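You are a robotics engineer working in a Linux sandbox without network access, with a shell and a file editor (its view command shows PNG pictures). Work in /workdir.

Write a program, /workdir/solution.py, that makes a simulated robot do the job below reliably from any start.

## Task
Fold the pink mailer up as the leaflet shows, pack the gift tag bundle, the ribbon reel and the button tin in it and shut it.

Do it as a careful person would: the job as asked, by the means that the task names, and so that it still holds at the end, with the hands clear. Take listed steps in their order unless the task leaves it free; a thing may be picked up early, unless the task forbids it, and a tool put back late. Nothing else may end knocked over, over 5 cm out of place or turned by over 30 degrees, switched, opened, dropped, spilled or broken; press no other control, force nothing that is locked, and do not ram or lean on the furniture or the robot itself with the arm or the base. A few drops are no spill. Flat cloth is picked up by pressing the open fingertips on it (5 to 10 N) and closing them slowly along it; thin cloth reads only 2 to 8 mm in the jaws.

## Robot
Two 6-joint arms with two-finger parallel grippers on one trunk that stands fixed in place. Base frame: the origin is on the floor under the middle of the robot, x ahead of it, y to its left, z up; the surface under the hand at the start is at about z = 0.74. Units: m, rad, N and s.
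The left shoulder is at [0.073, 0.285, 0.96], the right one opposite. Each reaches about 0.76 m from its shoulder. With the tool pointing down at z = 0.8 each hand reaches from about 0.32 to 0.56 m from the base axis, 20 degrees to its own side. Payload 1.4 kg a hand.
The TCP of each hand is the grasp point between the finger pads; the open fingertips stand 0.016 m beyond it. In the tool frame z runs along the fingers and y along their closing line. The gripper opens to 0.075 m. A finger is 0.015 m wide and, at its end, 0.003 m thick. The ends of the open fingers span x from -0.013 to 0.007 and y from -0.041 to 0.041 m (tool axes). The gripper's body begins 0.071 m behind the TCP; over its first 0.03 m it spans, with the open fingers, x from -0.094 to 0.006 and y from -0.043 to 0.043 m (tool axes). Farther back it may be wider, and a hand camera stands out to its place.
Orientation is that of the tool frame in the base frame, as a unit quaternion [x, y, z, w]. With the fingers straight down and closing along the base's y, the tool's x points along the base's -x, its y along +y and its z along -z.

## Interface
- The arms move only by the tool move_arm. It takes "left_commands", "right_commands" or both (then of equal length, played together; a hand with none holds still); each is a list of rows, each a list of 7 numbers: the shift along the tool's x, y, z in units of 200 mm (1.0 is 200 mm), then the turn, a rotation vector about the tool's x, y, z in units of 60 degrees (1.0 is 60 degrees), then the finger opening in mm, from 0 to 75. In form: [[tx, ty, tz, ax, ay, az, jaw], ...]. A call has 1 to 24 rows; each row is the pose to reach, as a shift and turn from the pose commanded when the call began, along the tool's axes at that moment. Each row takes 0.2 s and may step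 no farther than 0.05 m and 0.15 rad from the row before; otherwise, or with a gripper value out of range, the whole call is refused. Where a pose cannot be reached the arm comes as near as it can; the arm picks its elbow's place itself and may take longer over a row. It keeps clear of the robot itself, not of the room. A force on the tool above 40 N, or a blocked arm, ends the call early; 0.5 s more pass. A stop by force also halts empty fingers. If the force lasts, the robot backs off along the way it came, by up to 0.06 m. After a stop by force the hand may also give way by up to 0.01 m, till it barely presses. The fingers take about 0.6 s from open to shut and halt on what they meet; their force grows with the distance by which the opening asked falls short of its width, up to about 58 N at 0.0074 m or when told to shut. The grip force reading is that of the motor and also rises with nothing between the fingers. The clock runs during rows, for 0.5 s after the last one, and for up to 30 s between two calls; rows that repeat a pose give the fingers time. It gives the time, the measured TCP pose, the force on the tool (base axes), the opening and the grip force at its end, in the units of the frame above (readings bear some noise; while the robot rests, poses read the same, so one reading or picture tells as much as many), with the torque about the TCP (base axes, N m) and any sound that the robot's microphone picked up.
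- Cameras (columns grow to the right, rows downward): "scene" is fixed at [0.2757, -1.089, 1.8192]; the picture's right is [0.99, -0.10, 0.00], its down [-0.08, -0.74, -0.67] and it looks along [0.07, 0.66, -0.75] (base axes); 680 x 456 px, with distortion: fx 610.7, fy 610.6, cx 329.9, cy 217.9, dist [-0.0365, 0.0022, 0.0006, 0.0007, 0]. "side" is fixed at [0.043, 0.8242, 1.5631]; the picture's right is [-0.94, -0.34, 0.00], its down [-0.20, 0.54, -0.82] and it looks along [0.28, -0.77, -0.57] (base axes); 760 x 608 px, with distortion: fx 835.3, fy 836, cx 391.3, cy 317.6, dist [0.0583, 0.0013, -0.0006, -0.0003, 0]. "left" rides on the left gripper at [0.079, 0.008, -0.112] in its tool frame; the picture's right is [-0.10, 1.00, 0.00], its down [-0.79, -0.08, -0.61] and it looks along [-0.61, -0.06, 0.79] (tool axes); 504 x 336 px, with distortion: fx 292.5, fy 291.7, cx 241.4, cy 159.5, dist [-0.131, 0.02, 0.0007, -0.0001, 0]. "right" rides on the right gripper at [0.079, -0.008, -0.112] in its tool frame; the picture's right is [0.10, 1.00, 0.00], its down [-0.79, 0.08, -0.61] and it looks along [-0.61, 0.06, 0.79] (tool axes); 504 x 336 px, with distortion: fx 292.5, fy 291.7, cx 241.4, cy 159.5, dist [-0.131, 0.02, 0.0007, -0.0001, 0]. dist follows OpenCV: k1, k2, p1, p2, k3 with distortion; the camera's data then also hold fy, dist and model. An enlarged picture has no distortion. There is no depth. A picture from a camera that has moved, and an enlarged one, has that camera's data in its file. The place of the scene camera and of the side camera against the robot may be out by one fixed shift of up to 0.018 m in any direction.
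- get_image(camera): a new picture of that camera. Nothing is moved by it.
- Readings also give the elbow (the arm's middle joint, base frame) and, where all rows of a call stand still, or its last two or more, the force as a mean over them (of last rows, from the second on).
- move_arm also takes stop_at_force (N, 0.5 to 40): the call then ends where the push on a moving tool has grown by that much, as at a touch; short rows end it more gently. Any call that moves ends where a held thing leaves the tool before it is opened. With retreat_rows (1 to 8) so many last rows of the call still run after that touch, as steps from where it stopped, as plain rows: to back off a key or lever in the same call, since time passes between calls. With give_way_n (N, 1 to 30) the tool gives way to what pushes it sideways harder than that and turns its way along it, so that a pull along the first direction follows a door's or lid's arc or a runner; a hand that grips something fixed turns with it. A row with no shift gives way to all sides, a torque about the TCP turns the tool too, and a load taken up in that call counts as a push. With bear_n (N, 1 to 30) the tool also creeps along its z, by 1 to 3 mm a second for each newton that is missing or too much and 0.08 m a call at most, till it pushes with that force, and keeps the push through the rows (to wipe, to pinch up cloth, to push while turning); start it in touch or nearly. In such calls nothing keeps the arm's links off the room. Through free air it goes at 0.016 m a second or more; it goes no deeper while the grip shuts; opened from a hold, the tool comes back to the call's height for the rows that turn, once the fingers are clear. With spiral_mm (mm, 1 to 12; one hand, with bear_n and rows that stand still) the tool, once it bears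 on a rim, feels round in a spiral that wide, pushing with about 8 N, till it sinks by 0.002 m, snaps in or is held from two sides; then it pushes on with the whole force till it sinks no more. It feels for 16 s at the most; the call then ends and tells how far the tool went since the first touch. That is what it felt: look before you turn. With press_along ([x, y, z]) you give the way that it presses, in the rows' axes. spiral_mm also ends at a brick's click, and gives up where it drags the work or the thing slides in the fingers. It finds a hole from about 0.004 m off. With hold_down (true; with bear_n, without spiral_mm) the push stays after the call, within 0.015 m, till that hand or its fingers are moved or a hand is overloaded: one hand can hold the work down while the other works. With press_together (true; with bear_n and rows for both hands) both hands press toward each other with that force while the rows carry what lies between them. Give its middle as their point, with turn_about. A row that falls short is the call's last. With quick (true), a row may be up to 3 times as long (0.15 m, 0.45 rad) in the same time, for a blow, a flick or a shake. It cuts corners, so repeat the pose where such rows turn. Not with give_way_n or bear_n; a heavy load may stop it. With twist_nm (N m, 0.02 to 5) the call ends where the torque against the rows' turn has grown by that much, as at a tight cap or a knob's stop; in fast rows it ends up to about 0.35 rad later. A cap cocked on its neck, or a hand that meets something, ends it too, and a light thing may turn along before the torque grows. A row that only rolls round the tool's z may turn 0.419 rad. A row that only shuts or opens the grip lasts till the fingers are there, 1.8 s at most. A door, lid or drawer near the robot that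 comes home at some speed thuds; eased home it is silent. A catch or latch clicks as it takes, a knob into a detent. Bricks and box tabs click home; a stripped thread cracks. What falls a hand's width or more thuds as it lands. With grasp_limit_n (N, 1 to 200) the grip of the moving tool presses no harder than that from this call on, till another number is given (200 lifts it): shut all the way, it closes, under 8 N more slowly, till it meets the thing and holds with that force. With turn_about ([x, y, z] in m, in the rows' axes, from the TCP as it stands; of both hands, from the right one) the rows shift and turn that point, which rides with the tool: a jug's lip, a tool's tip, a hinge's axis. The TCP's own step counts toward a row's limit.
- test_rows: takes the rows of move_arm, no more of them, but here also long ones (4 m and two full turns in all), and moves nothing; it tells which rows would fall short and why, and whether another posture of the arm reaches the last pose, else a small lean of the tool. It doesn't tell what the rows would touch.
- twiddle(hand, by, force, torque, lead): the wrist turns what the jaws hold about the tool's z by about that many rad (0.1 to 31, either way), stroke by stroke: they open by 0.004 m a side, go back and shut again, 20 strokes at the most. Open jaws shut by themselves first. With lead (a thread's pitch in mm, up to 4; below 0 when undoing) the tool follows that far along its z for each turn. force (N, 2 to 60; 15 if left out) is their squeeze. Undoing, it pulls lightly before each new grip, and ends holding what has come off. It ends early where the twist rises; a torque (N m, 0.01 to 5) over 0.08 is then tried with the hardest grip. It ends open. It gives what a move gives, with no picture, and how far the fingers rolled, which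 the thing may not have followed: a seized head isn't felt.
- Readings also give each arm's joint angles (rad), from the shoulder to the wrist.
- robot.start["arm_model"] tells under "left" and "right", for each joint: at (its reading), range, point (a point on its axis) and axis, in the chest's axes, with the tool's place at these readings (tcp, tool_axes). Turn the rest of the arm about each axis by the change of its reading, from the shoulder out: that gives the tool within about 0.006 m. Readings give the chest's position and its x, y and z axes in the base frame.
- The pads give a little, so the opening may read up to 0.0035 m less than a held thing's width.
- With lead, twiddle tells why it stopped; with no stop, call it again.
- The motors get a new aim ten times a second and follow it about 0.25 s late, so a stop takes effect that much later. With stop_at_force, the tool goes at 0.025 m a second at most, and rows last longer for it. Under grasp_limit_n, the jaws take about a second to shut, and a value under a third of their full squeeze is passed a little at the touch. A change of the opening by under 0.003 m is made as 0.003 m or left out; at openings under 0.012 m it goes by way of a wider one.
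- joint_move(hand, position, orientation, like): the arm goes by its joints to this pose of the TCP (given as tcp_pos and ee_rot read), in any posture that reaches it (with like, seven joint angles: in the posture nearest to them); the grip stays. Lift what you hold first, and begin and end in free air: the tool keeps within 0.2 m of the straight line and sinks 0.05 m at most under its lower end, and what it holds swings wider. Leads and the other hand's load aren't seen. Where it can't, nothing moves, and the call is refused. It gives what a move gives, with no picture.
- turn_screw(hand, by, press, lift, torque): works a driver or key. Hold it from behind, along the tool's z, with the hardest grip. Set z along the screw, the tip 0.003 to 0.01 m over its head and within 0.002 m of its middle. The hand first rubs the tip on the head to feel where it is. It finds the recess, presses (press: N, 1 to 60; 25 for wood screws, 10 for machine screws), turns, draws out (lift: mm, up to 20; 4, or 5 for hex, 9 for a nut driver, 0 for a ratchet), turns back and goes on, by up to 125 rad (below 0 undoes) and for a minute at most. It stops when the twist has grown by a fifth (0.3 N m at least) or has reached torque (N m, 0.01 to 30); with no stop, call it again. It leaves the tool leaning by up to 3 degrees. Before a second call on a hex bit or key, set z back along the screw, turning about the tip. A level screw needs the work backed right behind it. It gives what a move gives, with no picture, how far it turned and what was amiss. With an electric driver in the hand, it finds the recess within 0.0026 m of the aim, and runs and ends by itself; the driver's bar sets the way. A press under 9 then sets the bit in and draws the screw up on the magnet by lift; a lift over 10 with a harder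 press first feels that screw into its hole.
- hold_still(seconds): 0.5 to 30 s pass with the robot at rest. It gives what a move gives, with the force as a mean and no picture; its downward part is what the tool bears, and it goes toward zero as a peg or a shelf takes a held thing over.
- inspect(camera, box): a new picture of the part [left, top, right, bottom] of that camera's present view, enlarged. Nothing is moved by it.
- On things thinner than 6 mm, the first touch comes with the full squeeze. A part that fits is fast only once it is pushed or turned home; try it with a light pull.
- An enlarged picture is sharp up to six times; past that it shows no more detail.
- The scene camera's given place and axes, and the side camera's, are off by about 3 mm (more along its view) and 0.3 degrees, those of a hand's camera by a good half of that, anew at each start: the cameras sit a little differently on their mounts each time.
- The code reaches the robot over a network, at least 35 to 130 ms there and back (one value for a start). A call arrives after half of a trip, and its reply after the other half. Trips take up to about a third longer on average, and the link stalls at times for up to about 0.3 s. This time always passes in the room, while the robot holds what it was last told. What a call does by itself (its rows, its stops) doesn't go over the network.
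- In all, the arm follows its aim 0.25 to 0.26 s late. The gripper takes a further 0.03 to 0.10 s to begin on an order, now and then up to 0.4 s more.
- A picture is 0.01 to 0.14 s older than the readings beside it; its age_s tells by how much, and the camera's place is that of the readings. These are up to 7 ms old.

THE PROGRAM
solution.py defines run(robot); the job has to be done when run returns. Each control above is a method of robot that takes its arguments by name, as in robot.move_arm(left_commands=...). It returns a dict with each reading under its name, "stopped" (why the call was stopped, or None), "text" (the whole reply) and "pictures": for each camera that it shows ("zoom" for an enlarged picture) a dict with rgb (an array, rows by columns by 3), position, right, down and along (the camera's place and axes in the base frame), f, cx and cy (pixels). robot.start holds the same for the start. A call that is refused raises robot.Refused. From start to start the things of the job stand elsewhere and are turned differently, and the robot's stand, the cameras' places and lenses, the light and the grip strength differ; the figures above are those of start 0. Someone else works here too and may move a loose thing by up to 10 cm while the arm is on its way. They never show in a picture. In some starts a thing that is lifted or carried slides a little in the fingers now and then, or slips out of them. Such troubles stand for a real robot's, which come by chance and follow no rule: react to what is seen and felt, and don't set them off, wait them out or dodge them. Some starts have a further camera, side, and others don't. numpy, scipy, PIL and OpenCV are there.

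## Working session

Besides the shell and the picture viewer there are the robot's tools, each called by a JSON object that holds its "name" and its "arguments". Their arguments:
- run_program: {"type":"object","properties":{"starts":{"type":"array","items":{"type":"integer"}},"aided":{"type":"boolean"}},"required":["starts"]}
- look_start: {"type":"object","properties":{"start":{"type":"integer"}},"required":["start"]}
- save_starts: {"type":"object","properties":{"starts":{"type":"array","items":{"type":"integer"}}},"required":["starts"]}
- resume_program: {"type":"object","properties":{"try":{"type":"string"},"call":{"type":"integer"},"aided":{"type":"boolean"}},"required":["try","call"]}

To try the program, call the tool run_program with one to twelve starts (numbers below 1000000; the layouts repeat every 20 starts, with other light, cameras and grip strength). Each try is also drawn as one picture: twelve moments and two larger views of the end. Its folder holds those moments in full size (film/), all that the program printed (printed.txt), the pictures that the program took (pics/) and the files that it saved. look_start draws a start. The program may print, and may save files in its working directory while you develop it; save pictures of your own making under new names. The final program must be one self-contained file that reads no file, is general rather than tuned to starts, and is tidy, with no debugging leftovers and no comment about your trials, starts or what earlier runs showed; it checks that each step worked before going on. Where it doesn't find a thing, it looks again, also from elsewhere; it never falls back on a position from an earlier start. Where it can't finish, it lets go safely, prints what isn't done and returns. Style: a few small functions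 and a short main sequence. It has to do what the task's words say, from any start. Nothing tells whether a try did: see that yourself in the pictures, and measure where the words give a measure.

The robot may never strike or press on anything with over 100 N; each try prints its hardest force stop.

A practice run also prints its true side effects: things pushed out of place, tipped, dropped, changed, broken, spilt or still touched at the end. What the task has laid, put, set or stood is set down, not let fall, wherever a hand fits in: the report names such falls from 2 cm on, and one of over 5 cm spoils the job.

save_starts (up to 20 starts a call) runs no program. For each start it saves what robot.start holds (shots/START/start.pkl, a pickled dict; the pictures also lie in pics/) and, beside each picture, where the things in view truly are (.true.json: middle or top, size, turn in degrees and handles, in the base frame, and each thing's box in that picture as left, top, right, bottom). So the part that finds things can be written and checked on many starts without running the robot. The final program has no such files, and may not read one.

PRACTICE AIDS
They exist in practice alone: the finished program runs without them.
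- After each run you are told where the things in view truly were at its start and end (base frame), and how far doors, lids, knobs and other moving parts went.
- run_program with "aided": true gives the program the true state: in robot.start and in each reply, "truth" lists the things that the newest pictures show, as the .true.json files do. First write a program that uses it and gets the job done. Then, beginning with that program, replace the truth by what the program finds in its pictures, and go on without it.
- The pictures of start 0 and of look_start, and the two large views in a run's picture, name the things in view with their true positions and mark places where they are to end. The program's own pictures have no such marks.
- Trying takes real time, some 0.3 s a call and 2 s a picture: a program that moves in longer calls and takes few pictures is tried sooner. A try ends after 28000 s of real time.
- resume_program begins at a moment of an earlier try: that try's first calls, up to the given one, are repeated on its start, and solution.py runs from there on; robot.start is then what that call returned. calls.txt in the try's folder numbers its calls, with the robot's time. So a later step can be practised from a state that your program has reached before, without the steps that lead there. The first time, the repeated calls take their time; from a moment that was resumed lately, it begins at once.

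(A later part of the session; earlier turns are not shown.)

{"name": "run_program", "arguments": {"starts": [192,198,200,201,202,203,204,205,206,207,209,210], "aided": true}}

```text
start 192: the program ran to its end; ended at 882 s after 630 calls; force stops 0; side effects: none; picture: runs/095_start192/film.png
truly, at the start (base frame, m): pink mailer middle [0.432, 0.024, 0.741], turned -67.0 degrees; gift tag bundle middle [0.373, 0.3, 0.748], turned -13.0 degrees; pink mailer inside top [0.435, 0.025, 0.743], turned -67.0 degrees; ribbon reel middle [0.617, -0.293, 0.748], turned -128.0 degrees; button tin middle [0.396, -0.285, 0.748], turned -16.0 degrees; pink mailer right front ear middle [0.406, -0.11, 0.741], turned to -0.0 degrees (shut 90.0, open 0.0); pink mailer left front ear middle [0.317, 0.097, 0.741], turned to -0.0 degrees (shut 90.0, open 0.0); pink mailer left outer wall middle [0.384, 0.134, 0.741], turned to -0.0 degrees (shut 90.0, open 0.0); pink mailer left wall top middle [0.372, 0.162, 0.741], turned to -0.0 degrees (shut 90.0, open 0.0); pink mailer left inner wall middle [0.361, 0.188, 0.741], turned to -0.0 degrees (shut 90.0, open 0.0); pink mailer right wall top middle [0.491, -0.114, 0.741], turned to -0.0 degrees (shut 90.0, open 0.0); pink mailer right inner wall middle [0.502, -0.14, 0.741], turned to 0.0 degrees (shut 90.0, open 0.0); pink mailer right outer wall middle [0.479, -0.086, 0.741], turned to -0.0 degrees (shut 90.0, open 0.0); pink mailer front wall middle [0.36, -0.007, 0.741], turned to 0.0 degrees (shut 90.0, open 0.0); pink mailer left back ear middle [0.458, 0.157, 0.741], turned to 0.0 degrees (shut 90.0, open 0.0); pink mailer back wall middle [0.503, 0.055, 0.741], turned to -0.0 degrees (shut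 90.0, open 0.0)
truly, at the end (base frame, m): pink mailer middle [0.454, -0.007, 0.741], turned -89.0 degrees; gift tag bundle middle [0.462, -0.005, 0.751], turned -5.0 degrees; pink mailer inside top [0.458, -0.007, 0.743], turned -89.0 degrees; ribbon reel middle [0.447, 0.041, 0.751], turned -37.0 degrees; button tin middle [0.449, -0.048, 0.751], turned 104.0 degrees; pink mailer right wall top middle [0.455, -0.097, 0.794], turned to 93.8 degrees (shut 90.0, open 0.0); pink mailer left wall top middle [0.453, 0.083, 0.794], turned to 93.5 degrees (shut 90.0, open 0.0); pink mailer right outer wall middle [0.455, -0.101, 0.768], turned to 89.5 degrees (shut 90.0, open 0.0); pink mailer left outer wall middle [0.453, 0.086, 0.768], turned to 89.5 degrees (shut 90.0, open 0.0); pink mailer left front ear middle [0.424, 0.083, 0.767], turned to 89.4 degrees (shut 90.0, open 0.0); pink mailer right front ear middle [0.426, -0.098, 0.767], turned to 89.4 degrees (shut 90.0, open 0.0); pink mailer right inner wall middle [0.455, -0.094, 0.768], turned to 85.4 degrees (shut 90.0, open 0.0); pink mailer left inner wall middle [0.453, 0.079, 0.768], turned to 85.7 degrees (shut 90.0, open 0.0); pink mailer left lid wing middle [0.454, 0.073, 0.773], turned to 96.8 degrees (shut 90.0, open 0.0); pink mailer right lid wing middle [0.455, -0.087, 0.773], turned to 97.3 degrees (shut 90.0, open 0.0); pink mailer right back ear middle [0.484, -0.097, 0.766], turned to 89.4 degrees (shut 90.0, open 0.0)
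truly, parts that move: pink mailer right front ear turns from 90 (shut) to 0 (open) degrees: -0 at the start, -46.9 to 161.1 on the way, 89.4 at the end; pink mailer left front ear turns from 90 (shut) to 0 (open) degrees: -0 at the start, -46.9 to 164.5 on the way, 89.4 at the end; pink mailer left outer wall turns from 90 (shut) to 0 (open) degrees: -0 at the start, -0 to 90.5 on the way, 89.5 at the end; pink mailer left wall top turns from 90 (shut) to 0 (open) degrees: -0 at the start, -0 to 98.8 on the way, 93.5 at the end; pink mailer left inner wall turns from 90 (shut) to 0 (open) degrees: -0 at the start, -0 to 109.7 on the way, 85.7 at the end; pink mailer right wall top turns from 90 (shut) to 0 (open) degrees: -0 at the start, -0 to 98.9 on the way, 93.8 at the end; pink mailer right inner wall turns from 90 (shut) to 0 (open) degrees: 0 at the start, 0 to 105.7 on the way, 85.4 at the end; pink mailer right outer wall turns from 90 (shut) to 0 (open) degrees: -0 at the start, -0 to 90.5 on the way, 89.5 at the end
done

start 198: the program ran to its end; ended at 1114 s after 887 calls; force stops 0; side effects: button tin was let fall 4 cm into its place; picture: runs/095_start198/film.png
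truly, at the start (base frame, m): pink mailer middle [0.274, 0.033, 0.741], turned -74.0 degrees; gift tag bundle middle [0.354, 0.294, 0.748], turned 140.0 degrees; pink mailer inside top [0.278, 0.034, 0.743], turned -74.0 degrees; ribbon reel middle [0.241, -0.234, 0.748], turned 152.0 degrees; button tin middle [0.258, -0.353, 0.748], turned 28.0 degrees; pink mailer back wall middle [0.349, 0.055, 0.741], turned to -0.0 degrees (shut 90.0, open 0.0); pink mailer left back ear middle [0.316, 0.163, 0.741], turned to 0.0 degrees (shut 90.0, open 0.0); pink mailer lid middle [0.423, 0.077, 0.741], turned to -0.0 degrees (shut 90.0, open 0.0); pink mailer left outer wall middle [0.241, 0.149, 0.741], turned to -0.0 degrees (shut 90.0, open 0.0); pink mailer left lid wing middle [0.395, 0.174, 0.741], turned to 0.0 degrees (shut 90.0, open 0.0); pink mailer left wall top middle [0.232, 0.177, 0.741], turned to -0.0 degrees (shut 90.0, open 0.0); pink mailer front wall middle [0.2, 0.012, 0.741], turned to 0.0 degrees (shut 90.0, open 0.0); pink mailer right inner wall middle [0.325, -0.138, 0.741], turned to 0.0 degrees (shut 90.0, open 0.0); pink mailer right back ear middle [0.379, -0.053, 0.741], turned to 0.0 degrees (shut 90.0, open 0.0); pink mailer right wall top middle [0.316, -0.11, 0.741], turned to -0.0 degrees (shut 90.0, open 0.0); pink mailer right outer wall middle [0.308, -0.082, 0.741], turned to -0.0 degrees (shut 90.0, open 0.0)
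truly, at the end (base frame, m): pink mailer middle [0.278, -0.039, 0.741], turned -94.0 degrees; gift tag bundle middle [0.281, -0.043, 0.751], turned 176.0 degrees; pink mailer inside top [0.282, -0.04, 0.743], turned -94.0 degrees; ribbon reel middle [0.276, 0.02, 0.751], turned -80.0 degrees; button tin middle [0.246, -0.114, 0.767], turned -1.0 degrees; pink mailer right lid wing middle [0.281, -0.119, 0.828], turned to 97.7 degrees (shut 90.0, open 0.0); pink mailer right wall top middle [0.271, -0.129, 0.794], turned to 92.3 degrees (shut 90.0, open 0.0); pink mailer left lid wing middle [0.292, 0.04, 0.828], turned to 95.0 degrees (shut 90.0, open 0.0); pink mailer left wall top middle [0.284, 0.051, 0.795], turned to 83.2 degrees (shut 90.0, open 0.0); pink mailer right outer wall middle [0.271, -0.133, 0.768], turned to 89.5 degrees (shut 90.0, open 0.0); pink mailer right inner wall middle [0.271, -0.126, 0.769], turned to 86.9 degrees (shut 90.0, open 0.0); pink mailer left outer wall middle [0.284, 0.054, 0.768], turned to 89.5 degrees (shut 90.0, open 0.0); pink mailer left inner wall middle [0.284, 0.047, 0.77], turned to 96.0 degrees (shut 90.0, open 0.0); pink mailer left front ear middle [0.255, 0.053, 0.767], turned to 89.4 degrees (shut 90.0, open 0.0); pink mailer lid middle [0.303, -0.041, 0.837], turned to 31.1 degrees (shut 90.0, open 0.0); pink mailer tuck flap middle [0.258, -0.038, 0.867], turned to 92.3 degrees (shut 90.0, open 0.0)
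truly, parts that move: pink mailer back wall turns from 90 (shut) to 0 (open) degrees: -0 at the start, -0 to 146.5 on the way, 90.3 at the end; pink mailer left back ear turns from 90 (shut) to 0 (open) degrees: 0 at the start, -34.6 to 148.8 on the way, 89.4 at the end; pink mailer lid turns from 90 (shut) to 0 (open) degrees: -0 at the start, -13.3 to 56.6 on the way, 31.1 at the end; pink mailer left outer wall turns from 90 (shut) to 0 (open) degrees: -0 at the start, -0 to 90.5 on the way, 89.5 at the end; pink mailer left lid wing turns from 90 (shut) to 0 (open) degrees: 0 at the start, -31.5 to 169.1 on the way, 95 at the end; pink mailer left wall top turns from 90 (shut) to 0 (open) degrees: -0 at the start, -0 to 99.2 on the way, 83.2 at the end; pink mailer front wall turns from 90 (shut) to 0 (open) degrees: 0 at the start, 0 to 153.7 on the way, 89.4 at the end; pink mailer right inner wall turns from 90 (shut) to 0 (open) degrees: 0 at the start, 0 to 107.7 on the way, 86.9 at the end
FAILED the lid does not stay shut @ shut/shut

start 200: the program ran to its end; ended at 610 s after 414 calls; force stops 0; side effects: ribbon reel was let fall 4 cm into its place; picture: runs/095_start200/film.png
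truly, at the start (base frame, m): pink mailer middle [0.334, -0.105, 0.741], turned -94.0 degrees; gift tag bundle middle [0.321, 0.162, 0.748], turned -96.0 degrees; pink mailer inside top [0.338, -0.105, 0.743], turned -94.0 degrees; ribbon reel middle [0.456, -0.371, 0.748], turned 135.0 degrees; button tin middle [0.429, -0.527, 0.748], turned -59.0 degrees; pink mailer left inner wall middle [0.347, 0.073, 0.741], turned to 0.0 degrees (shut 90.0, open 0.0); pink mailer left wall top middle [0.345, 0.044, 0.741], turned to -0.0 degrees (shut 90.0, open 0.0); pink mailer right inner wall middle [0.321, -0.283, 0.741], turned to 0.0 degrees (shut 90.0, open 0.0); cage door middle [0.383, -0.793, 0.8], turned -90.0 degrees; pink mailer right wall top middle [0.323, -0.255, 0.741], turned to 0.0 degrees (shut 90.0, open 0.0); pink mailer left outer wall middle [0.343, 0.015, 0.741], turned to -0.0 degrees (shut 90.0, open 0.0); pink mailer left front ear middle [0.266, 0.013, 0.741], turned to -0.0 degrees (shut 90.0, open 0.0); pink mailer right front ear middle [0.249, -0.211, 0.741], turned to -0.0 degrees (shut 90.0, open 0.0); pink mailer right outer wall middle [0.325, -0.225, 0.741], turned to -0.0 degrees (shut 90.0, open 0.0); cage side middle [0.443, -0.793, 0.8], turned -90.0 degrees; pink mailer left back ear middle [0.419, 0.001, 0.741], turned to 0.0 degrees (shut 90.0, open 0.0)
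truly, at the end (base frame, m): pink mailer middle [0.42, -0.005, 0.741], turned -130.0 degrees; gift tag bundle middle [0.422, -0.007, 0.751], turned 139.0 degrees; pink mailer inside top [0.424, -0.007, 0.743], turned -130.0 degrees; ribbon reel middle [0.322, -0.098, 0.765], turned 139.0 degrees; button tin middle [0.429, -0.527, 0.748], turned -59.0 degrees; pink mailer right lid wing middle [0.395, -0.115, 0.845], turned to 1.3 degrees (shut 90.0, open 0.0); pink mailer right wall top middle [0.362, -0.073, 0.795], turned to 82.3 degrees (shut 90.0, open 0.0); pink mailer tuck flap middle [0.461, -0.039, 0.917], turned to -0.0 degrees (shut 90.0, open 0.0); pink mailer right back ear middle [0.385, -0.092, 0.767], turned to 89.4 degrees (shut 90.0, open 0.0); pink mailer right outer wall middle [0.36, -0.076, 0.768], turned to 89.5 degrees (shut 90.0, open 0.0); pink mailer right inner wall middle [0.365, -0.071, 0.77], turned to 96.9 degrees (shut 90.0, open 0.0); pink mailer lid middle [0.46, -0.039, 0.844], turned to 0.3 degrees (shut 90.0, open 0.0); pink mailer right front ear middle [0.34, -0.055, 0.766], turned to 89.4 degrees (shut 90.0, open 0.0); pink mailer left front ear middle [0.457, 0.083, 0.766], turned to 89.4 degrees (shut 90.0, open 0.0); pink mailer left wall top middle [0.479, 0.064, 0.794], turned to 94.8 degrees (shut 90.0, open 0.0); pink mailer front wall middle [0.381, 0.029, 0.768], turned to 90.3 degrees (shut 90.0, open 0.0)
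truly, parts that move: pink mailer left inner wall turns from 90 (shut) to 0 (open) degrees: 0 at the start, 0 to 109.6 on the way, 84.4 at the end; pink mailer left wall top turns from 90 (shut) to 0 (open) degrees: -0 at the start, -0 to 99.1 on the way, 94.8 at the end; pink mailer right inner wall turns from 90 (shut) to 0 (open) degrees: 0 at the start, 0 to 102.9 on the way, 96.9 at the end; pink mailer right wall top turns from 90 (shut) to 0 (open) degrees: 0 at the start, 0 to 98.8 on the way, 82.3 at the end; pink mailer left outer wall turns from 90 (shut) to 0 (open) degrees: -0 at the start, -0 to 90.5 on the way, 89.5 at the end; pink mailer left front ear turns from 90 (shut) to 0 (open) degrees: -0 at the start, -49.7 to 162.7 on the way, 89.4 at the end; pink mailer right front ear turns from 90 (shut) to 0 (open) degrees: -0 at the start, -49.7 to 160.9 on the way, 89.4 at the end; pink mailer right outer wall turns from 90 (shut) to 0 (open) degrees: -0 at the start, -0 to 90.2 on the way, 89.5 at the end
FAILED the ribbon reel is not in sight @ pack/stow/find

start 201: the program ran to its end; ended at 1047 s after 727 calls; force stops 0; side effects: none; picture: runs/095_start201/film.png
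truly, at the start (base frame, m): pink mailer middle [0.405, -0.036, 0.741], turned -103.0 degrees; gift tag bundle middle [0.417, 0.226, 0.748], turned -166.0 degrees; pink mailer inside top [0.409, -0.037, 0.743], turned -103.0 degrees; ribbon reel middle [0.456, -0.34, 0.748], turned -132.0 degrees; button tin middle [0.591, -0.317, 0.748], turned 127.0 degrees; pink mailer right inner wall middle [0.366, -0.211, 0.741], turned to 0.0 degrees (shut 90.0, open 0.0); pink mailer right wall top middle [0.372, -0.183, 0.741], turned to -0.0 degrees (shut 90.0, open 0.0); pink mailer left front ear middle [0.354, 0.09, 0.741], turned to -0.0 degrees (shut 90.0, open 0.0); pink mailer front wall middle [0.329, -0.019, 0.741], turned to 0.0 degrees (shut 90.0, open 0.0); pink mailer right outer wall middle [0.379, -0.154, 0.741], turned to -0.0 degrees (shut 90.0, open 0.0); pink mailer right back ear middle [0.455, -0.163, 0.741], turned to 0.0 degrees (shut 90.0, open 0.0); pink mailer right front ear middle [0.306, -0.129, 0.741], turned to -0.0 degrees (shut 90.0, open 0.0); pink mailer left outer wall middle [0.431, 0.081, 0.741], turned to -0.0 degrees (shut 90.0, open 0.0); pink mailer left wall top middle [0.437, 0.11, 0.741], turned to -0.0 degrees (shut 90.0, open 0.0); pink mailer right lid wing middle [0.534, -0.169, 0.741], turned to 0.0 degrees (shut 90.0, open 0.0); pink mailer left inner wall middle [0.444, 0.138, 0.741], turned to -0.0 degrees (shut 90.0, open 0.0)
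truly, at the end (base frame, m): pink mailer middle [0.454, -0.016, 0.741], turned -93.0 degrees; gift tag bundle middle [0.452, -0.013, 0.751], turned 177.0 degrees; pink mailer inside top [0.458, -0.016, 0.743], turned -93.0 degrees; ribbon reel middle [0.455, 0.034, 0.751], turned 90.0 degrees; button tin middle [0.447, -0.063, 0.751], turned -147.0 degrees; pink mailer right wall top middle [0.448, -0.106, 0.795], turned to 83.6 degrees (shut 90.0, open 0.0); pink mailer right lid wing middle [0.45, -0.096, 0.813], turned to 97.7 degrees (shut 90.0, open 0.0); pink mailer left lid wing middle [0.459, 0.063, 0.813], turned to 97.4 degrees (shut 90.0, open 0.0); pink mailer left wall top middle [0.459, 0.074, 0.795], turned to 82.9 degrees (shut 90.0, open 0.0); pink mailer right outer wall middle [0.448, -0.11, 0.768], turned to 89.5 degrees (shut 90.0, open 0.0); pink mailer left outer wall middle [0.459, 0.077, 0.768], turned to 89.5 degrees (shut 90.0, open 0.0); pink mailer left front ear middle [0.43, 0.075, 0.767], turned to 89.4 degrees (shut 90.0, open 0.0); pink mailer right inner wall middle [0.449, -0.102, 0.77], turned to 95.6 degrees (shut 90.0, open 0.0); pink mailer left inner wall middle [0.459, 0.07, 0.77], turned to 96.3 degrees (shut 90.0, open 0.0); pink mailer left back ear middle [0.488, 0.072, 0.767], turned to 89.4 degrees (shut 90.0, open 0.0); pink mailer tuck flap middle [0.413, -0.014, 0.843], turned to 85.1 degrees (shut 90.0, open 0.0)
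truly, parts that move: pink mailer right inner wall turns from 90 (shut) to 0 (open) degrees: 0 at the start, 0 to 109.2 on the way, 95.6 at the end; pink mailer right wall top turns from 90 (shut) to 0 (open) degrees: -0 at the start, -0 to 98.8 on the way, 83.6 at the end; pink mailer left front ear turns from 90 (shut) to 0 (open) degrees: -0 at the start, -51.2 to 166.2 on the way, 89.4 at the end; pink mailer front wall turns from 90 (shut) to 0 (open) degrees: 0 at the start, 0 to 154.3 on the way, 90 at the end; pink mailer right outer wall turns from 90 (shut) to 0 (open) degrees: -0 at the start, -0 to 90.5 on the way, 89.5 at the end; pink mailer right back ear turns from 90 (shut) to 0 (open) degrees: 0 at the start, -21.6 to 153.5 on the way, 89.4 at the end; pink mailer right front ear turns from 90 (shut) to 0 (open) degrees: -0 at the start, -51.2 to 165.9 on the way, 89.4 at the end; pink mailer left outer wall turns from 90 (shut) to 0 (open) degrees: -0 at the start, -0 to 90.5 on the way, 89.5 at the end
FAILED the lid does not stay shut @ shut/shut

start 202: the program ran to its end; ended at 1162 s after 891 calls; force stops 0; side effects: none; picture: runs/095_start202/film.png
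truly, at the start (base frame, m): pink mailer middle [0.323, -0.071, 0.741], turned -88.0 degrees; gift tag bundle middle [0.275, 0.243, 0.748], turned 82.0 degrees; pink mailer inside top [0.327, -0.071, 0.743], turned -88.0 degrees; ribbon reel middle [0.437, -0.261, 0.748], turned 76.0 degrees; button tin middle [0.34, -0.343, 0.748], turned 172.0 degrees; pink mailer right inner wall middle [0.329, -0.25, 0.741], turned to 0.0 degrees (shut 90.0, open 0.0); pink mailer left front ear middle [0.243, 0.038, 0.741], turned to -0.0 degrees (shut 90.0, open 0.0); pink mailer right wall top middle [0.328, -0.221, 0.741], turned to -0.0 degrees (shut 90.0, open 0.0); pink mailer left outer wall middle [0.319, 0.049, 0.741], turned to -0.0 degrees (shut 90.0, open 0.0); pink mailer left wall top middle [0.318, 0.079, 0.741], turned to -0.0 degrees (shut 90.0, open 0.0); pink mailer left inner wall middle [0.317, 0.108, 0.741], turned to -0.0 degrees (shut 90.0, open 0.0); pink mailer right outer wall middle [0.327, -0.191, 0.741], turned to -0.0 degrees (shut 90.0, open 0.0); pink mailer right front ear middle [0.25, -0.186, 0.741], turned to -0.0 degrees (shut 90.0, open 0.0); pink mailer left back ear middle [0.396, 0.044, 0.741], turned to 0.0 degrees (shut 90.0, open 0.0); pink mailer right back ear middle [0.404, -0.181, 0.741], turned to 0.0 degrees (shut 90.0, open 0.0); pink mailer front wall middle [0.246, -0.074, 0.741], turned to 0.0 degrees (shut 90.0, open 0.0)
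truly, at the end (base frame, m): pink mailer middle [0.444, -0.002, 0.741], turned -89.0 degrees; pink mailer left wall top middle [0.442, 0.088, 0.795], turned to 89.2 degrees (shut 90.0, open 0.0); pink mailer right wall top middle [0.446, -0.092, 0.795], turned to 82.2 degrees (shut 90.0, open 0.0); pink mailer left outer wall middle [0.442, 0.092, 0.768], turned to 89.5 degrees (shut 90.0, open 0.0); pink mailer left front ear middle [0.412, 0.087, 0.767], turned to 89.4 degrees (shut 90.0, open 0.0); pink mailer right outer wall middle [0.447, -0.095, 0.768], turned to 89.5 degrees (shut 90.0, open 0.0); pink mailer left inner wall middle [0.442, 0.084, 0.769], turned to 90.0 degrees (shut 90.0, open 0.0); pink mailer left lid wing middle [0.443, 0.078, 0.773], turned to 96.1 degrees (shut 90.0, open 0.0); pink mailer right inner wall middle [0.446, -0.088, 0.77], turned to 96.9 degrees (shut 90.0, open 0.0); pink mailer right lid wing middle [0.447, -0.081, 0.773], turned to 97.7 degrees (shut 90.0, open 0.0); pink mailer lid middle [0.445, -0.002, 0.792], turned to 91.3 degrees (shut 90.0, open 0.0); pink mailer front wall middle [0.392, -0.003, 0.768], turned to 89.2 degrees (shut 90.0, open 0.0); pink mailer tuck flap middle [0.395, -0.003, 0.767], turned to 88.2 degrees (shut 90.0, open 0.0); pink mailer back wall middle [0.495, -0.001, 0.768], turned to 91.3 degrees (shut 90.0, open 0.0); mailer leaflet middle [0.702, 0.007, 0.873], turned -89.0 degrees; tape dispenser middle [0.728, -0.37, 0.776], turned -76.0 degrees
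truly, parts that move: pink mailer right inner wall turns from 90 (shut) to 0 (open) degrees: 0 at the start, -0.1 to 109 on the way, 96.9 at the end; pink mailer left front ear turns from 90 (shut) to 0 (open) degrees: -0 at the start, -47.7 to 157.7 on the way, 89.4 at the end; pink mailer right wall top turns from 90 (shut) to 0 (open) degrees: -0 at the start, -0 to 98.7 on the way, 82.2 at the end; pink mailer left outer wall turns from 90 (shut) to 0 (open) degrees: -0 at the start, -0.1 to 90.5 on the way, 89.5 at the end; pink mailer left wall top turns from 90 (shut) to 0 (open) degrees: -0 at the start, -0 to 99.2 on the way, 89.2 at the end; pink mailer left inner wall turns from 90 (shut) to 0 (open) degrees: -0 at the start, -0 to 111.2 on the way, 90 at the end; pink mailer right outer wall turns from 90 (shut) to 0 (open) degrees: -0 at the start, -0 to 90.6 on the way, 89.5 at the end; pink mailer right front ear turns from 90 (shut) to 0 (open) degrees: -0 at the start, -47.7 to 162.9 on the way, 89.4 at the end
done

start 203: the program ran to its end; ended at 990 s after 812 calls; force stops 0; side effects: ribbon reel was dropped, not set down; ribbon reel was let fall 5 cm into its place; picture: runs/095_start203/film.png
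truly, at the start (base frame, m): pink mailer middle [0.39, 0.101, 0.741], turned -89.0 degrees; gift tag bundle middle [0.385, 0.432, 0.748], turned 170.0 degrees; pink mailer inside top [0.394, 0.101, 0.743], turned -89.0 degrees; ribbon reel middle [0.351, -0.343, 0.748], turned -16.0 degrees; button tin middle [0.357, -0.255, 0.748], turned 14.0 degrees; pink mailer front wall middle [0.312, 0.099, 0.741], turned to 0.0 degrees (shut 90.0, open 0.0); pink mailer left front ear middle [0.31, 0.211, 0.741], turned to -0.0 degrees (shut 90.0, open 0.0); pink mailer left outer wall middle [0.387, 0.221, 0.741], turned to -0.0 degrees (shut 90.0, open 0.0); pink mailer right front ear middle [0.316, -0.013, 0.741], turned to -0.0 degrees (shut 90.0, open 0.0); pink mailer left wall top middle [0.386, 0.251, 0.741], turned to -0.0 degrees (shut 90.0, open 0.0); pink mailer back wall middle [0.468, 0.103, 0.741], turned to -0.0 degrees (shut 90.0, open 0.0); pink mailer right outer wall middle [0.392, -0.019, 0.741], turned to -0.0 degrees (shut 90.0, open 0.0); pink mailer left inner wall middle [0.385, 0.28, 0.741], turned to -0.0 degrees (shut 90.0, open 0.0); pink mailer left back ear middle [0.463, 0.215, 0.741], turned to 0.0 degrees (shut 90.0, open 0.0); pink mailer right wall top middle [0.393, -0.049, 0.741], turned to -0.0 degrees (shut 90.0, open 0.0); pink mailer right inner wall middle [0.394, -0.078, 0.741], turned to 0.0 degrees (shut 90.0, open 0.0)
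truly, at the end (base frame, m): pink mailer middle [0.442, -0.002, 0.741], turned -89.0 degrees; pink mailer right wall top middle [0.444, -0.092, 0.795], turned to 82.0 degrees (shut 90.0, open 0.0); pink mailer left wall top middle [0.44, 0.088, 0.795], turned to 87.2 degrees (shut 90.0, open 0.0); pink mailer right outer wall middle [0.444, -0.095, 0.768], turned to 89.5 degrees (shut 90.0, open 0.0); pink mailer right front ear middle [0.415, -0.093, 0.767], turned to 89.4 degrees (shut 90.0, open 0.0); pink mailer left outer wall middle [0.44, 0.092, 0.768], turned to 89.5 degrees (shut 90.0, open 0.0); pink mailer left front ear middle [0.41, 0.087, 0.767], turned to 89.4 degrees (shut 90.0, open 0.0); pink mailer right inner wall middle [0.444, -0.088, 0.77], turned to 97.1 degrees (shut 90.0, open 0.0); pink mailer right lid wing middle [0.444, -0.084, 0.773], turned to 88.8 degrees (shut 90.0, open 0.0); pink mailer left inner wall middle [0.44, 0.084, 0.769], turned to 92.0 degrees (shut 90.0, open 0.0); pink mailer left lid wing middle [0.44, 0.078, 0.773], turned to 97.0 degrees (shut 90.0, open 0.0); pink mailer lid middle [0.442, -0.002, 0.792], turned to 91.1 degrees (shut 90.0, open 0.0); pink mailer front wall middle [0.39, -0.003, 0.768], turned to 89.1 degrees (shut 90.0, open 0.0); pink mailer back wall middle [0.493, -0.001, 0.768], turned to 91.4 degrees (shut 90.0, open 0.0); mailer leaflet middle [0.749, 0.059, 0.873], turned -91.0 degrees; tape dispenser middle [0.778, -0.32, 0.776], turned -76.0 degrees
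truly, parts that move: pink mailer front wall turns from 90 (shut) to 0 (open) degrees: 0 at the start, 0 to 153.9 on the way, 89.1 at the end; pink mailer left front ear turns from 90 (shut) to 0 (open) degrees: -0 at the start, -50 to 165.2 on the way, 89.4 at the end; pink mailer left outer wall turns from 90 (shut) to 0 (open) degrees: -0 at the start, -0 to 90.5 on the way, 89.5 at the end; pink mailer right front ear turns from 90 (shut) to 0 (open) degrees: -0 at the start, -50 to 161.7 on the way, 89.4 at the end; pink mailer left wall top turns from 90 (shut) to 0 (open) degrees: -0 at the start, -0 to 99.1 on the way, 87.2 at the end; pink mailer back wall turns from 90 (shut) to 0 (open) degrees: -0 at the start, -0 to 148.5 on the way, 91.4 at the end; pink mailer right outer wall turns from 90 (shut) to 0 (open) degrees: -0 at the start, -0 to 90.3 on the way, 89.5 at the end; pink mailer left inner wall turns from 90 (shut) to 0 (open) degrees: -0 at the start, -0 to 107.7 on the way, 92 at the end
done

start 204: the program ran to its end; ended at 934 s after 684 calls; force stops 0; side effects: button tin was dropped, not set down; button tin was let fall 5 cm into its place; picture: runs/095_start204/film.png
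truly, at the start (base frame, m): pink mailer middle [0.348, -0.109, 0.741], turned -94.0 degrees; gift tag bundle middle [0.567, 0.125, 0.748], turned 178.0 degrees; pink mailer inside top [0.352, -0.11, 0.743], turned -94.0 degrees; ribbon reel middle [0.42, -0.372, 0.748], turned -167.0 degrees; button tin middle [0.452, -0.49, 0.748], turned 101.0 degrees; pink mailer left front ear middle [0.28, 0.008, 0.741], turned to -0.0 degrees (shut 90.0, open 0.0); pink mailer right inner wall middle [0.335, -0.288, 0.741], turned to 0.0 degrees (shut 90.0, open 0.0); pink mailer right wall top middle [0.337, -0.259, 0.741], turned to -0.0 degrees (shut 90.0, open 0.0); pink mailer right outer wall middle [0.339, -0.229, 0.741], turned to -0.0 degrees (shut 90.0, open 0.0); pink mailer front wall middle [0.271, -0.103, 0.741], turned to 0.0 degrees (shut 90.0, open 0.0); pink mailer left outer wall middle [0.357, 0.01, 0.741], turned to -0.0 degrees (shut 90.0, open 0.0); pink mailer right back ear middle [0.416, -0.227, 0.741], turned to 0.0 degrees (shut 90.0, open 0.0); pink mailer left wall top middle [0.36, 0.04, 0.741], turned to -0.0 degrees (shut 90.0, open 0.0); pink mailer left inner wall middle [0.362, 0.069, 0.741], turned to -0.0 degrees (shut 90.0, open 0.0); pink mailer right front ear middle [0.263, -0.215, 0.741], turned to -0.0 degrees (shut 90.0, open 0.0); pink mailer right lid wing middle [0.495, -0.222, 0.741], turned to 0.0 degrees (shut 90.0, open 0.0)
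truly, at the end (base frame, m): pink mailer middle [0.445, -0.003, 0.741], turned -93.0 degrees; gift tag bundle middle [0.444, -0.008, 0.751], turned 177.0 degrees; pink mailer inside top [0.449, -0.003, 0.743], turned -93.0 degrees; ribbon reel middle [0.441, 0.056, 0.751], turned -57.0 degrees; button tin middle [0.431, -0.056, 0.751], turned -170.0 degrees; pink mailer left lid wing middle [0.45, 0.076, 0.813], turned to 97.8 degrees (shut 90.0, open 0.0); pink mailer left wall top middle [0.449, 0.087, 0.794], turned to 91.1 degrees (shut 90.0, open 0.0); pink mailer right lid wing middle [0.442, -0.082, 0.813], turned to 97.7 degrees (shut 90.0, open 0.0); pink mailer right wall top middle [0.44, -0.093, 0.795], turned to 83.6 degrees (shut 90.0, open 0.0); pink mailer left outer wall middle [0.45, 0.09, 0.768], turned to 89.5 degrees (shut 90.0, open 0.0); pink mailer right outer wall middle [0.44, -0.096, 0.768], turned to 89.5 degrees (shut 90.0, open 0.0); pink mailer left front ear middle [0.42, 0.088, 0.767], turned to 89.4 degrees (shut 90.0, open 0.0); pink mailer right front ear middle [0.411, -0.092, 0.767], turned to 89.4 degrees (shut 90.0, open 0.0); pink mailer left inner wall middle [0.449, 0.083, 0.769], turned to 88.1 degrees (shut 90.0, open 0.0); pink mailer right inner wall middle [0.44, -0.089, 0.77], turned to 95.5 degrees (shut 90.0, open 0.0); pink mailer left back ear middle [0.479, 0.086, 0.767], turned to 89.4 degrees (shut 90.0, open 0.0)
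truly, parts that move: pink mailer left front ear turns from 90 (shut) to 0 (open) degrees: -0 at the start, -51.7 to 163.2 on the way, 89.4 at the end; pink mailer right inner wall turns from 90 (shut) to 0 (open) degrees: 0 at the start, 0 to 107.9 on the way, 95.5 at the end; pink mailer right wall top turns from 90 (shut) to 0 (open) degrees: -0 at the start, -0 to 98.8 on the way, 83.6 at the end; pink mailer right outer wall turns from 90 (shut) to 0 (open) degrees: -0 at the start, -0 to 90.5 on the way, 89.5 at the end; pink mailer front wall turns from 90 (shut) to 0 (open) degrees: 0 at the start, 0 to 154.4 on the way, 90.1 at the end; pink mailer left outer wall turns from 90 (shut) to 0 (open) degrees: -0 at the start, -0 to 90.5 on the way, 89.5 at the end; pink mailer right back ear turns from 90 (shut) to 0 (open) degrees: 0 at the start, -20 to 149.7 on the way, 89.4 at the end; pink mailer left wall top turns from 90 (shut) to 0 (open) degrees: -0 at the start, -0 to 99 on the way, 91.1 at the end
FAILED the lid does not stay shut @ shut/shut

start 205: the program ran to its end; ended at 1018 s after 712 calls; force stops 0; side effects: none; picture: runs/095_start205/film.png
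truly, at the start (base frame, m): pink mailer middle [0.342, -0.164, 0.741], turned -57.0 degrees; gift tag bundle middle [0.496, 0.128, 0.748], turned -170.0 degrees; pink mailer inside top [0.345, -0.162, 0.743], turned -57.0 degrees; ribbon reel middle [0.336, -0.568, 0.748], turned -93.0 degrees; button tin middle [0.55, -0.472, 0.748], turned -31.0 degrees; pink mailer left wall top middle [0.26, -0.039, 0.741], turned to -0.0 degrees (shut 90.0, open 0.0); pink mailer left inner wall middle [0.244, -0.015, 0.741], turned to -0.0 degrees (shut 90.0, open 0.0); pink mailer left outer wall middle [0.276, -0.064, 0.741], turned to -0.0 degrees (shut 90.0, open 0.0); pink mailer left back ear middle [0.344, -0.028, 0.741], turned to 0.0 degrees (shut 90.0, open 0.0); pink mailer left front ear middle [0.216, -0.112, 0.741], turned to -0.0 degrees (shut 90.0, open 0.0); pink mailer left lid wing middle [0.416, 0.005, 0.741], turned to 0.0 degrees (shut 90.0, open 0.0); pink mailer back wall middle [0.407, -0.121, 0.741], turned to -0.0 degrees (shut 90.0, open 0.0); pink mailer front wall middle [0.276, -0.207, 0.741], turned to 0.0 degrees (shut 90.0, open 0.0); pink mailer lid middle [0.471, -0.08, 0.741], turned to -0.0 degrees (shut 90.0, open 0.0); cage door middle [0.333, -0.843, 0.8], turned -90.0 degrees; cage side middle [0.393, -0.843, 0.8], turned -90.0 degrees
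truly, at the end (base frame, m): pink mailer middle [0.436, 0.002, 0.741], turned -88.0 degrees; gift tag bundle middle [0.434, -0.001, 0.751], turned 178.0 degrees; pink mailer inside top [0.44, 0.002, 0.743], turned -88.0 degrees; ribbon reel middle [0.432, 0.045, 0.751], turned 49.0 degrees; button tin middle [0.434, -0.047, 0.751], turned 57.0 degrees; pink mailer left wall top middle [0.433, 0.092, 0.795], turned to 83.8 degrees (shut 90.0, open 0.0); pink mailer right wall top middle [0.439, -0.088, 0.795], turned to 82.8 degrees (shut 90.0, open 0.0); pink mailer left outer wall middle [0.433, 0.096, 0.768], turned to 89.5 degrees (shut 90.0, open 0.0); pink mailer right outer wall middle [0.439, -0.091, 0.768], turned to 89.5 degrees (shut 90.0, open 0.0); pink mailer left front ear middle [0.403, 0.091, 0.767], turned to 89.4 degrees (shut 90.0, open 0.0); pink mailer left inner wall middle [0.433, 0.089, 0.77], turned to 95.4 degrees (shut 90.0, open 0.0); pink mailer right inner wall middle [0.439, -0.084, 0.77], turned to 96.3 degrees (shut 90.0, open 0.0); pink mailer left lid wing middle [0.433, 0.082, 0.774], turned to 97.3 degrees (shut 90.0, open 0.0); pink mailer right lid wing middle [0.439, -0.077, 0.774], turned to 97.1 degrees (shut 90.0, open 0.0); pink mailer left back ear middle [0.461, 0.093, 0.766], turned to 89.4 degrees (shut 90.0, open 0.0); pink mailer lid middle [0.436, 0.002, 0.792], turned to 90.9 degrees (shut 90.0, open 0.0)
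truly, parts that move: pink mailer left wall top turns from 90 (shut) to 0 (open) degrees: -0 at the start, -0 to 99.3 on the way, 83.8 at the end; pink mailer left inner wall turns from 90 (shut) to 0 (open) degrees: -0 at the start, -0 to 108.7 on the way, 95.4 at the end; pink mailer left outer wall turns from 90 (shut) to 0 (open) degrees: -0 at the start, -0 to 90.5 on the way, 89.5 at the end; pink mailer left back ear turns from 90 (shut) to 0 (open) degrees: 0 at the start, -35.6 to 150.4 on the way, 89.4 at the end; pink mailer left front ear turns from 90 (shut) to 0 (open) degrees: -0 at the start, -46.9 to 156.1 on the way, 89.4 at the end; pink mailer left lid wing turns from 90 (shut) to 0 (open) degrees: 0 at the start, -22.2 to 172 on the way, 97.3 at the end; pink mailer back wall turns from 90 (shut) to 0 (open) degrees: -0 at the start, -0 to 149.5 on the way, 91.4 at the end; pink mailer front wall turns from 90 (shut) to 0 (open) degrees: 0 at the start, 0 to 153.1 on the way, 89.1 at the end
done

start 206: the program ran to its end; ended at 495 s after 302 calls; force stops 0; side effects: mailer front is still touched; picture: runs/095_start206/film.png
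truly, at the start (base frame, m): pink mailer middle [0.325, -0.115, 0.741], turned -77.0 degrees; gift tag bundle middle [0.388, 0.077, 0.748], turned 170.0 degrees; pink mailer inside top [0.328, -0.114, 0.743], turned -77.0 degrees; ribbon reel middle [0.343, -0.409, 0.748], turned 61.0 degrees; button tin middle [0.423, -0.36, 0.748], turned 21.0 degrees; pink mailer right front ear middle [0.275, -0.242, 0.741], turned to -0.0 degrees (shut 90.0, open 0.0); pink mailer right wall top middle [0.358, -0.261, 0.741], turned to -0.0 degrees (shut 90.0, open 0.0); pink mailer right outer wall middle [0.352, -0.232, 0.741], turned to -0.0 degrees (shut 90.0, open 0.0); pink mailer right inner wall middle [0.365, -0.289, 0.741], turned to 0.0 degrees (shut 90.0, open 0.0); pink mailer left outer wall middle [0.297, 0.002, 0.741], turned to -0.0 degrees (shut 90.0, open 0.0); pink mailer left wall top middle [0.291, 0.031, 0.741], turned to -0.0 degrees (shut 90.0, open 0.0); pink mailer left front ear middle [0.225, -0.023, 0.741], turned to -0.0 degrees (shut 90.0, open 0.0); pink mailer left inner wall middle [0.284, 0.059, 0.741], turned to -0.0 degrees (shut 90.0, open 0.0); pink mailer front wall middle [0.249, -0.132, 0.741], turned to 0.0 degrees (shut 90.0, open 0.0); pink mailer left back ear middle [0.374, 0.012, 0.741], turned to 0.0 degrees (shut 90.0, open 0.0); pink mailer right back ear middle [0.425, -0.207, 0.741], turned to 0.0 degrees (shut 90.0, open 0.0)
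truly, at the end (base frame, m): pink mailer middle [0.409, -0.001, 0.741], turned -89.0 degrees; gift tag bundle middle [0.383, 0.326, 0.748], turned 171.0 degrees; pink mailer inside top [0.413, -0.001, 0.743], turned -89.0 degrees; ribbon reel middle [0.343, -0.409, 0.748], turned 61.0 degrees; button tin middle [0.423, -0.36, 0.748], turned 21.0 degrees; pink mailer right front ear middle [0.382, -0.091, 0.766], turned to 89.4 degrees (shut 90.0, open 0.0); pink mailer front wall middle [0.358, -0.001, 0.768], turned to 90.4 degrees (shut 90.0, open 0.0); pink mailer right inner wall middle [0.411, -0.087, 0.768], turned to 84.7 degrees (shut 90.0, open 0.0); pink mailer right wall top middle [0.411, -0.091, 0.794], turned to 94.5 degrees (shut 90.0, open 0.0); pink mailer right outer wall middle [0.411, -0.094, 0.768], turned to 89.5 degrees (shut 90.0, open 0.0); pink mailer right back ear middle [0.44, -0.09, 0.767], turned to 89.4 degrees (shut 90.0, open 0.0); pink mailer back wall middle [0.461, 0.0, 0.768], turned to 88.9 degrees (shut 90.0, open 0.0); pink mailer lid middle [0.463, 0.0, 0.844], turned to 0.2 degrees (shut 90.0, open 0.0); pink mailer right lid wing middle [0.464, -0.101, 0.845], turned to 1.2 degrees (shut 90.0, open 0.0); pink mailer left front ear middle [0.379, 0.088, 0.766], turned to 92.4 degrees (shut 90.0, open 0.0); pink mailer left lid wing middle [0.464, 0.101, 0.845], turned to -7.9 degrees (shut 90.0, open 0.0)
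truly, parts that move: pink mailer right front ear turns from 90 (shut) to 0 (open) degrees: -0 at the start, -49.1 to 160.5 on the way, 89.4 at the end; pink mailer right wall top turns from 90 (shut) to 0 (open) degrees: -0 at the start, -0 to 98.9 on the way, 94.5 at the end; pink mailer right outer wall turns from 90 (shut) to 0 (open) degrees: -0 at the start, -0.1 to 90.5 on the way, 89.5 at the end; pink mailer right inner wall turns from 90 (shut) to 0 (open) degrees: 0 at the start, -0.1 to 109.4 on the way, 84.7 at the end; pink mailer left outer wall turns from 90 (shut) to 0 (open) degrees: -0 at the start, -0 to 6 on the way, 0.8 at the end; pink mailer left wall top turns from 90 (shut) to 0 (open) degrees: -0 at the start, -0 to 1.6 on the way, 1.1 at the end; pink mailer left front ear turns from 90 (shut) to 0 (open) degrees: -0 at the start, -49.1 to 158.3 on the way, 92.4 at the end; pink mailer left inner wall turns from 90 (shut) to 0 (open) degrees: -0 at the start, -0 to 1.2 on the way, 1.2 at the end
FAILED the left side wall does not lock @ fold_sides

start 207: the program ran to its end; ended at 1016 s after 788 calls; force stops 0; side effects: none; picture: runs/095_start207/film.png
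truly, at the start (base frame, m): pink mailer middle [0.439, -0.23, 0.741], turned -99.0 degrees; gift tag bundle middle [0.649, 0.014, 0.748], turned -175.0 degrees; pink mailer inside top [0.443, -0.23, 0.743], turned -99.0 degrees; ribbon reel middle [0.337, -0.422, 0.748], turned 146.0 degrees; button tin middle [0.465, -0.52, 0.748], turned 70.0 degrees; pink mailer left front ear middle [0.381, -0.107, 0.741], turned to -0.0 degrees (shut 90.0, open 0.0); pink mailer right front ear middle [0.346, -0.329, 0.741], turned to -0.0 degrees (shut 90.0, open 0.0); pink mailer front wall middle [0.362, -0.217, 0.741], turned to 0.0 degrees (shut 90.0, open 0.0); pink mailer right outer wall middle [0.42, -0.348, 0.741], turned to -0.0 degrees (shut 90.0, open 0.0); pink mailer right wall top middle [0.416, -0.378, 0.741], turned to -0.0 degrees (shut 90.0, open 0.0); pink mailer left wall top middle [0.462, -0.081, 0.741], turned to 0.0 degrees (shut 90.0, open 0.0); pink mailer left outer wall middle [0.458, -0.111, 0.741], turned to -0.0 degrees (shut 90.0, open 0.0); pink mailer left inner wall middle [0.467, -0.053, 0.741], turned to 0.0 degrees (shut 90.0, open 0.0); pink mailer right inner wall middle [0.411, -0.406, 0.741], turned to -0.0 degrees (shut 90.0, open 0.0); pink mailer right back ear middle [0.497, -0.352, 0.741], turned to 0.0 degrees (shut 90.0, open 0.0); pink mailer left back ear middle [0.532, -0.131, 0.741], turned to 0.0 degrees (shut 90.0, open 0.0)
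truly, at the end (base frame, m): pink mailer middle [0.44, -0.005, 0.741], turned -88.0 degrees; pink mailer left wall top middle [0.436, 0.085, 0.795], turned to 81.6 degrees (shut 90.0, open 0.0); pink mailer right wall top middle [0.444, -0.096, 0.795], turned to 79.9 degrees (shut 90.0, open 0.0); pink mailer right outer wall middle [0.444, -0.099, 0.768], turned to 89.6 degrees (shut 90.0, open 0.0); pink mailer left outer wall middle [0.436, 0.088, 0.768], turned to 89.5 degrees (shut 90.0, open 0.0); pink mailer right front ear middle [0.414, -0.097, 0.767], turned to 89.4 degrees (shut 90.0, open 0.0); pink mailer right inner wall middle [0.444, -0.092, 0.77], turned to 99.2 degrees (shut 90.0, open 0.0); pink mailer left inner wall middle [0.436, 0.081, 0.77], turned to 97.5 degrees (shut 90.0, open 0.0); pink mailer left lid wing middle [0.437, 0.074, 0.773], turned to 97.0 degrees (shut 90.0, open 0.0); pink mailer right lid wing middle [0.444, -0.085, 0.773], turned to 97.5 degrees (shut 90.0, open 0.0); pink mailer lid middle [0.44, -0.005, 0.792], turned to 91.3 degrees (shut 90.0, open 0.0); pink mailer front wall middle [0.388, -0.008, 0.768], turned to 89.1 degrees (shut 90.0, open 0.0); pink mailer tuck flap middle [0.391, -0.007, 0.767], turned to 88.2 degrees (shut 90.0, open 0.0); pink mailer back wall middle [0.491, -0.003, 0.768], turned to 91.3 degrees (shut 90.0, open 0.0); mailer leaflet middle [0.799, -0.145, 0.873], turned -90.0 degrees; ball of twine middle [0.813, 0.255, 0.775], turned -90.0 degrees
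truly, parts that move: pink mailer left front ear turns from 90 (shut) to 0 (open) degrees: -0 at the start, -49.6 to 161.1 on the way, 89.4 at the end; pink mailer right front ear turns from 90 (shut) to 0 (open) degrees: -0 at the start, -49.6 to 158.4 on the way, 89.4 at the end; pink mailer front wall turns from 90 (shut) to 0 (open) degrees: 0 at the start, 0 to 153.8 on the way, 89.1 at the end; pink mailer right outer wall turns from 90 (shut) to 0 (open) degrees: -0 at the start, -0 to 90.6 on the way, 89.6 at the end; pink mailer right wall top turns from 90 (shut) to 0 (open) degrees: -0 at the start, -0 to 91.4 on the way, 79.9 at the end; pink mailer left wall top turns from 90 (shut) to 0 (open) degrees: 0 at the start, -0.1 to 99.3 on the way, 81.6 at the end; pink mailer left outer wall turns from 90 (shut) to 0 (open) degrees: -0 at the start, -0 to 90.5 on the way, 89.5 at the end; pink mailer left inner wall turns from 90 (shut) to 0 (open) degrees: 0 at the start, 0 to 108.7 on the way, 97.5 at the end
done

start 209: the program ran to its end; ended at 1003 s after 642 calls; force stops 0; side effects: none; picture: runs/095_start209/film.png
truly, at the start (base frame, m): pink mailer middle [0.492, 0.074, 0.741], turned -134.0 degrees; gift tag bundle middle [0.577, 0.423, 0.748], turned -75.0 degrees; pink mailer inside top [0.494, 0.071, 0.743], turned -134.0 degrees; ribbon reel middle [0.42, -0.248, 0.748], turned -19.0 degrees; button tin middle [0.509, -0.257, 0.748], turned -154.0 degrees; pink mailer front wall middle [0.436, 0.128, 0.741], turned to 0.0 degrees (shut 90.0, open 0.0); pink mailer right inner wall middle [0.368, -0.055, 0.741], turned to 0.0 degrees (shut 90.0, open 0.0); pink mailer right front ear middle [0.359,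 0.046, 0.741], turned to -0.0 degrees (shut 90.0, open 0.0); pink mailer right wall top middle [0.388, -0.034, 0.741], turned to -0.0 degrees (shut 90.0, open 0.0); pink mailer left front ear middle [0.514, 0.208, 0.741], turned to -0.0 degrees (shut 90.0, open 0.0); pink mailer right outer wall middle [0.408, -0.013, 0.741], turned to -0.0 degrees (shut 90.0, open 0.0); pink mailer right back ear middle [0.469, -0.06, 0.741], turned to 0.0 degrees (shut 90.0, open 0.0); pink mailer left outer wall middle [0.575, 0.16, 0.741], turned to -0.0 degrees (shut 90.0, open 0.0); pink mailer left wall top middle [0.595, 0.182, 0.741], turned to -0.0 degrees (shut 90.0, open 0.0); pink mailer right lid wing middle [0.533, -0.107, 0.741], turned to 0.0 degrees (shut 90.0, open 0.0); pink mailer back wall middle [0.548, 0.02, 0.741], turned to -0.0 degrees (shut 90.0, open 0.0)
truly, at the end (base frame, m): pink mailer middle [0.488, -0.128, 0.741], turned -89.0 degrees; gift tag bundle middle [0.451, 0.334, 0.748], turned 1.0 degrees; pink mailer inside top [0.492, -0.128, 0.743], turned -89.0 degrees; ribbon reel middle [0.415, -0.326, 0.748], turned -17.0 degrees; button tin middle [0.516, -0.331, 0.748], turned -154.0 degrees; pink mailer right wall top middle [0.49, -0.219, 0.795], turned to 82.3 degrees (shut 90.0, open 0.0); pink mailer right lid wing middle [0.542, -0.229, 0.845], turned to 1.3 degrees (shut 90.0, open 0.0); pink mailer right outer wall middle [0.49, -0.222, 0.768], turned to 89.5 degrees (shut 90.0, open 0.0); pink mailer right inner wall middle [0.49, -0.215, 0.77], turned to 96.8 degrees (shut 90.0, open 0.0); pink mailer front wall middle [0.437, -0.129, 0.768], turned to 90.2 degrees (shut 90.0, open 0.0); pink mailer tuck flap middle [0.541, -0.127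, 0.917], turned to -0.0 degrees (shut 90.0, open 0.0); pink mailer lid middle [0.54, -0.127, 0.844], turned to 0.4 degrees (shut 90.0, open 0.0); pink mailer back wall middle [0.54, -0.127, 0.768], turned to 89.5 degrees (shut 90.0, open 0.0); pink mailer left front ear middle [0.458, -0.039, 0.767], turned to 89.4 degrees (shut 90.0, open 0.0); pink mailer left wall top middle [0.487, -0.038, 0.795], turned to 81.4 degrees (shut 90.0, open 0.0); pink mailer left lid wing middle [0.541, -0.026, 0.845], turned to -7.4 degrees (shut 90.0, open 0.0)
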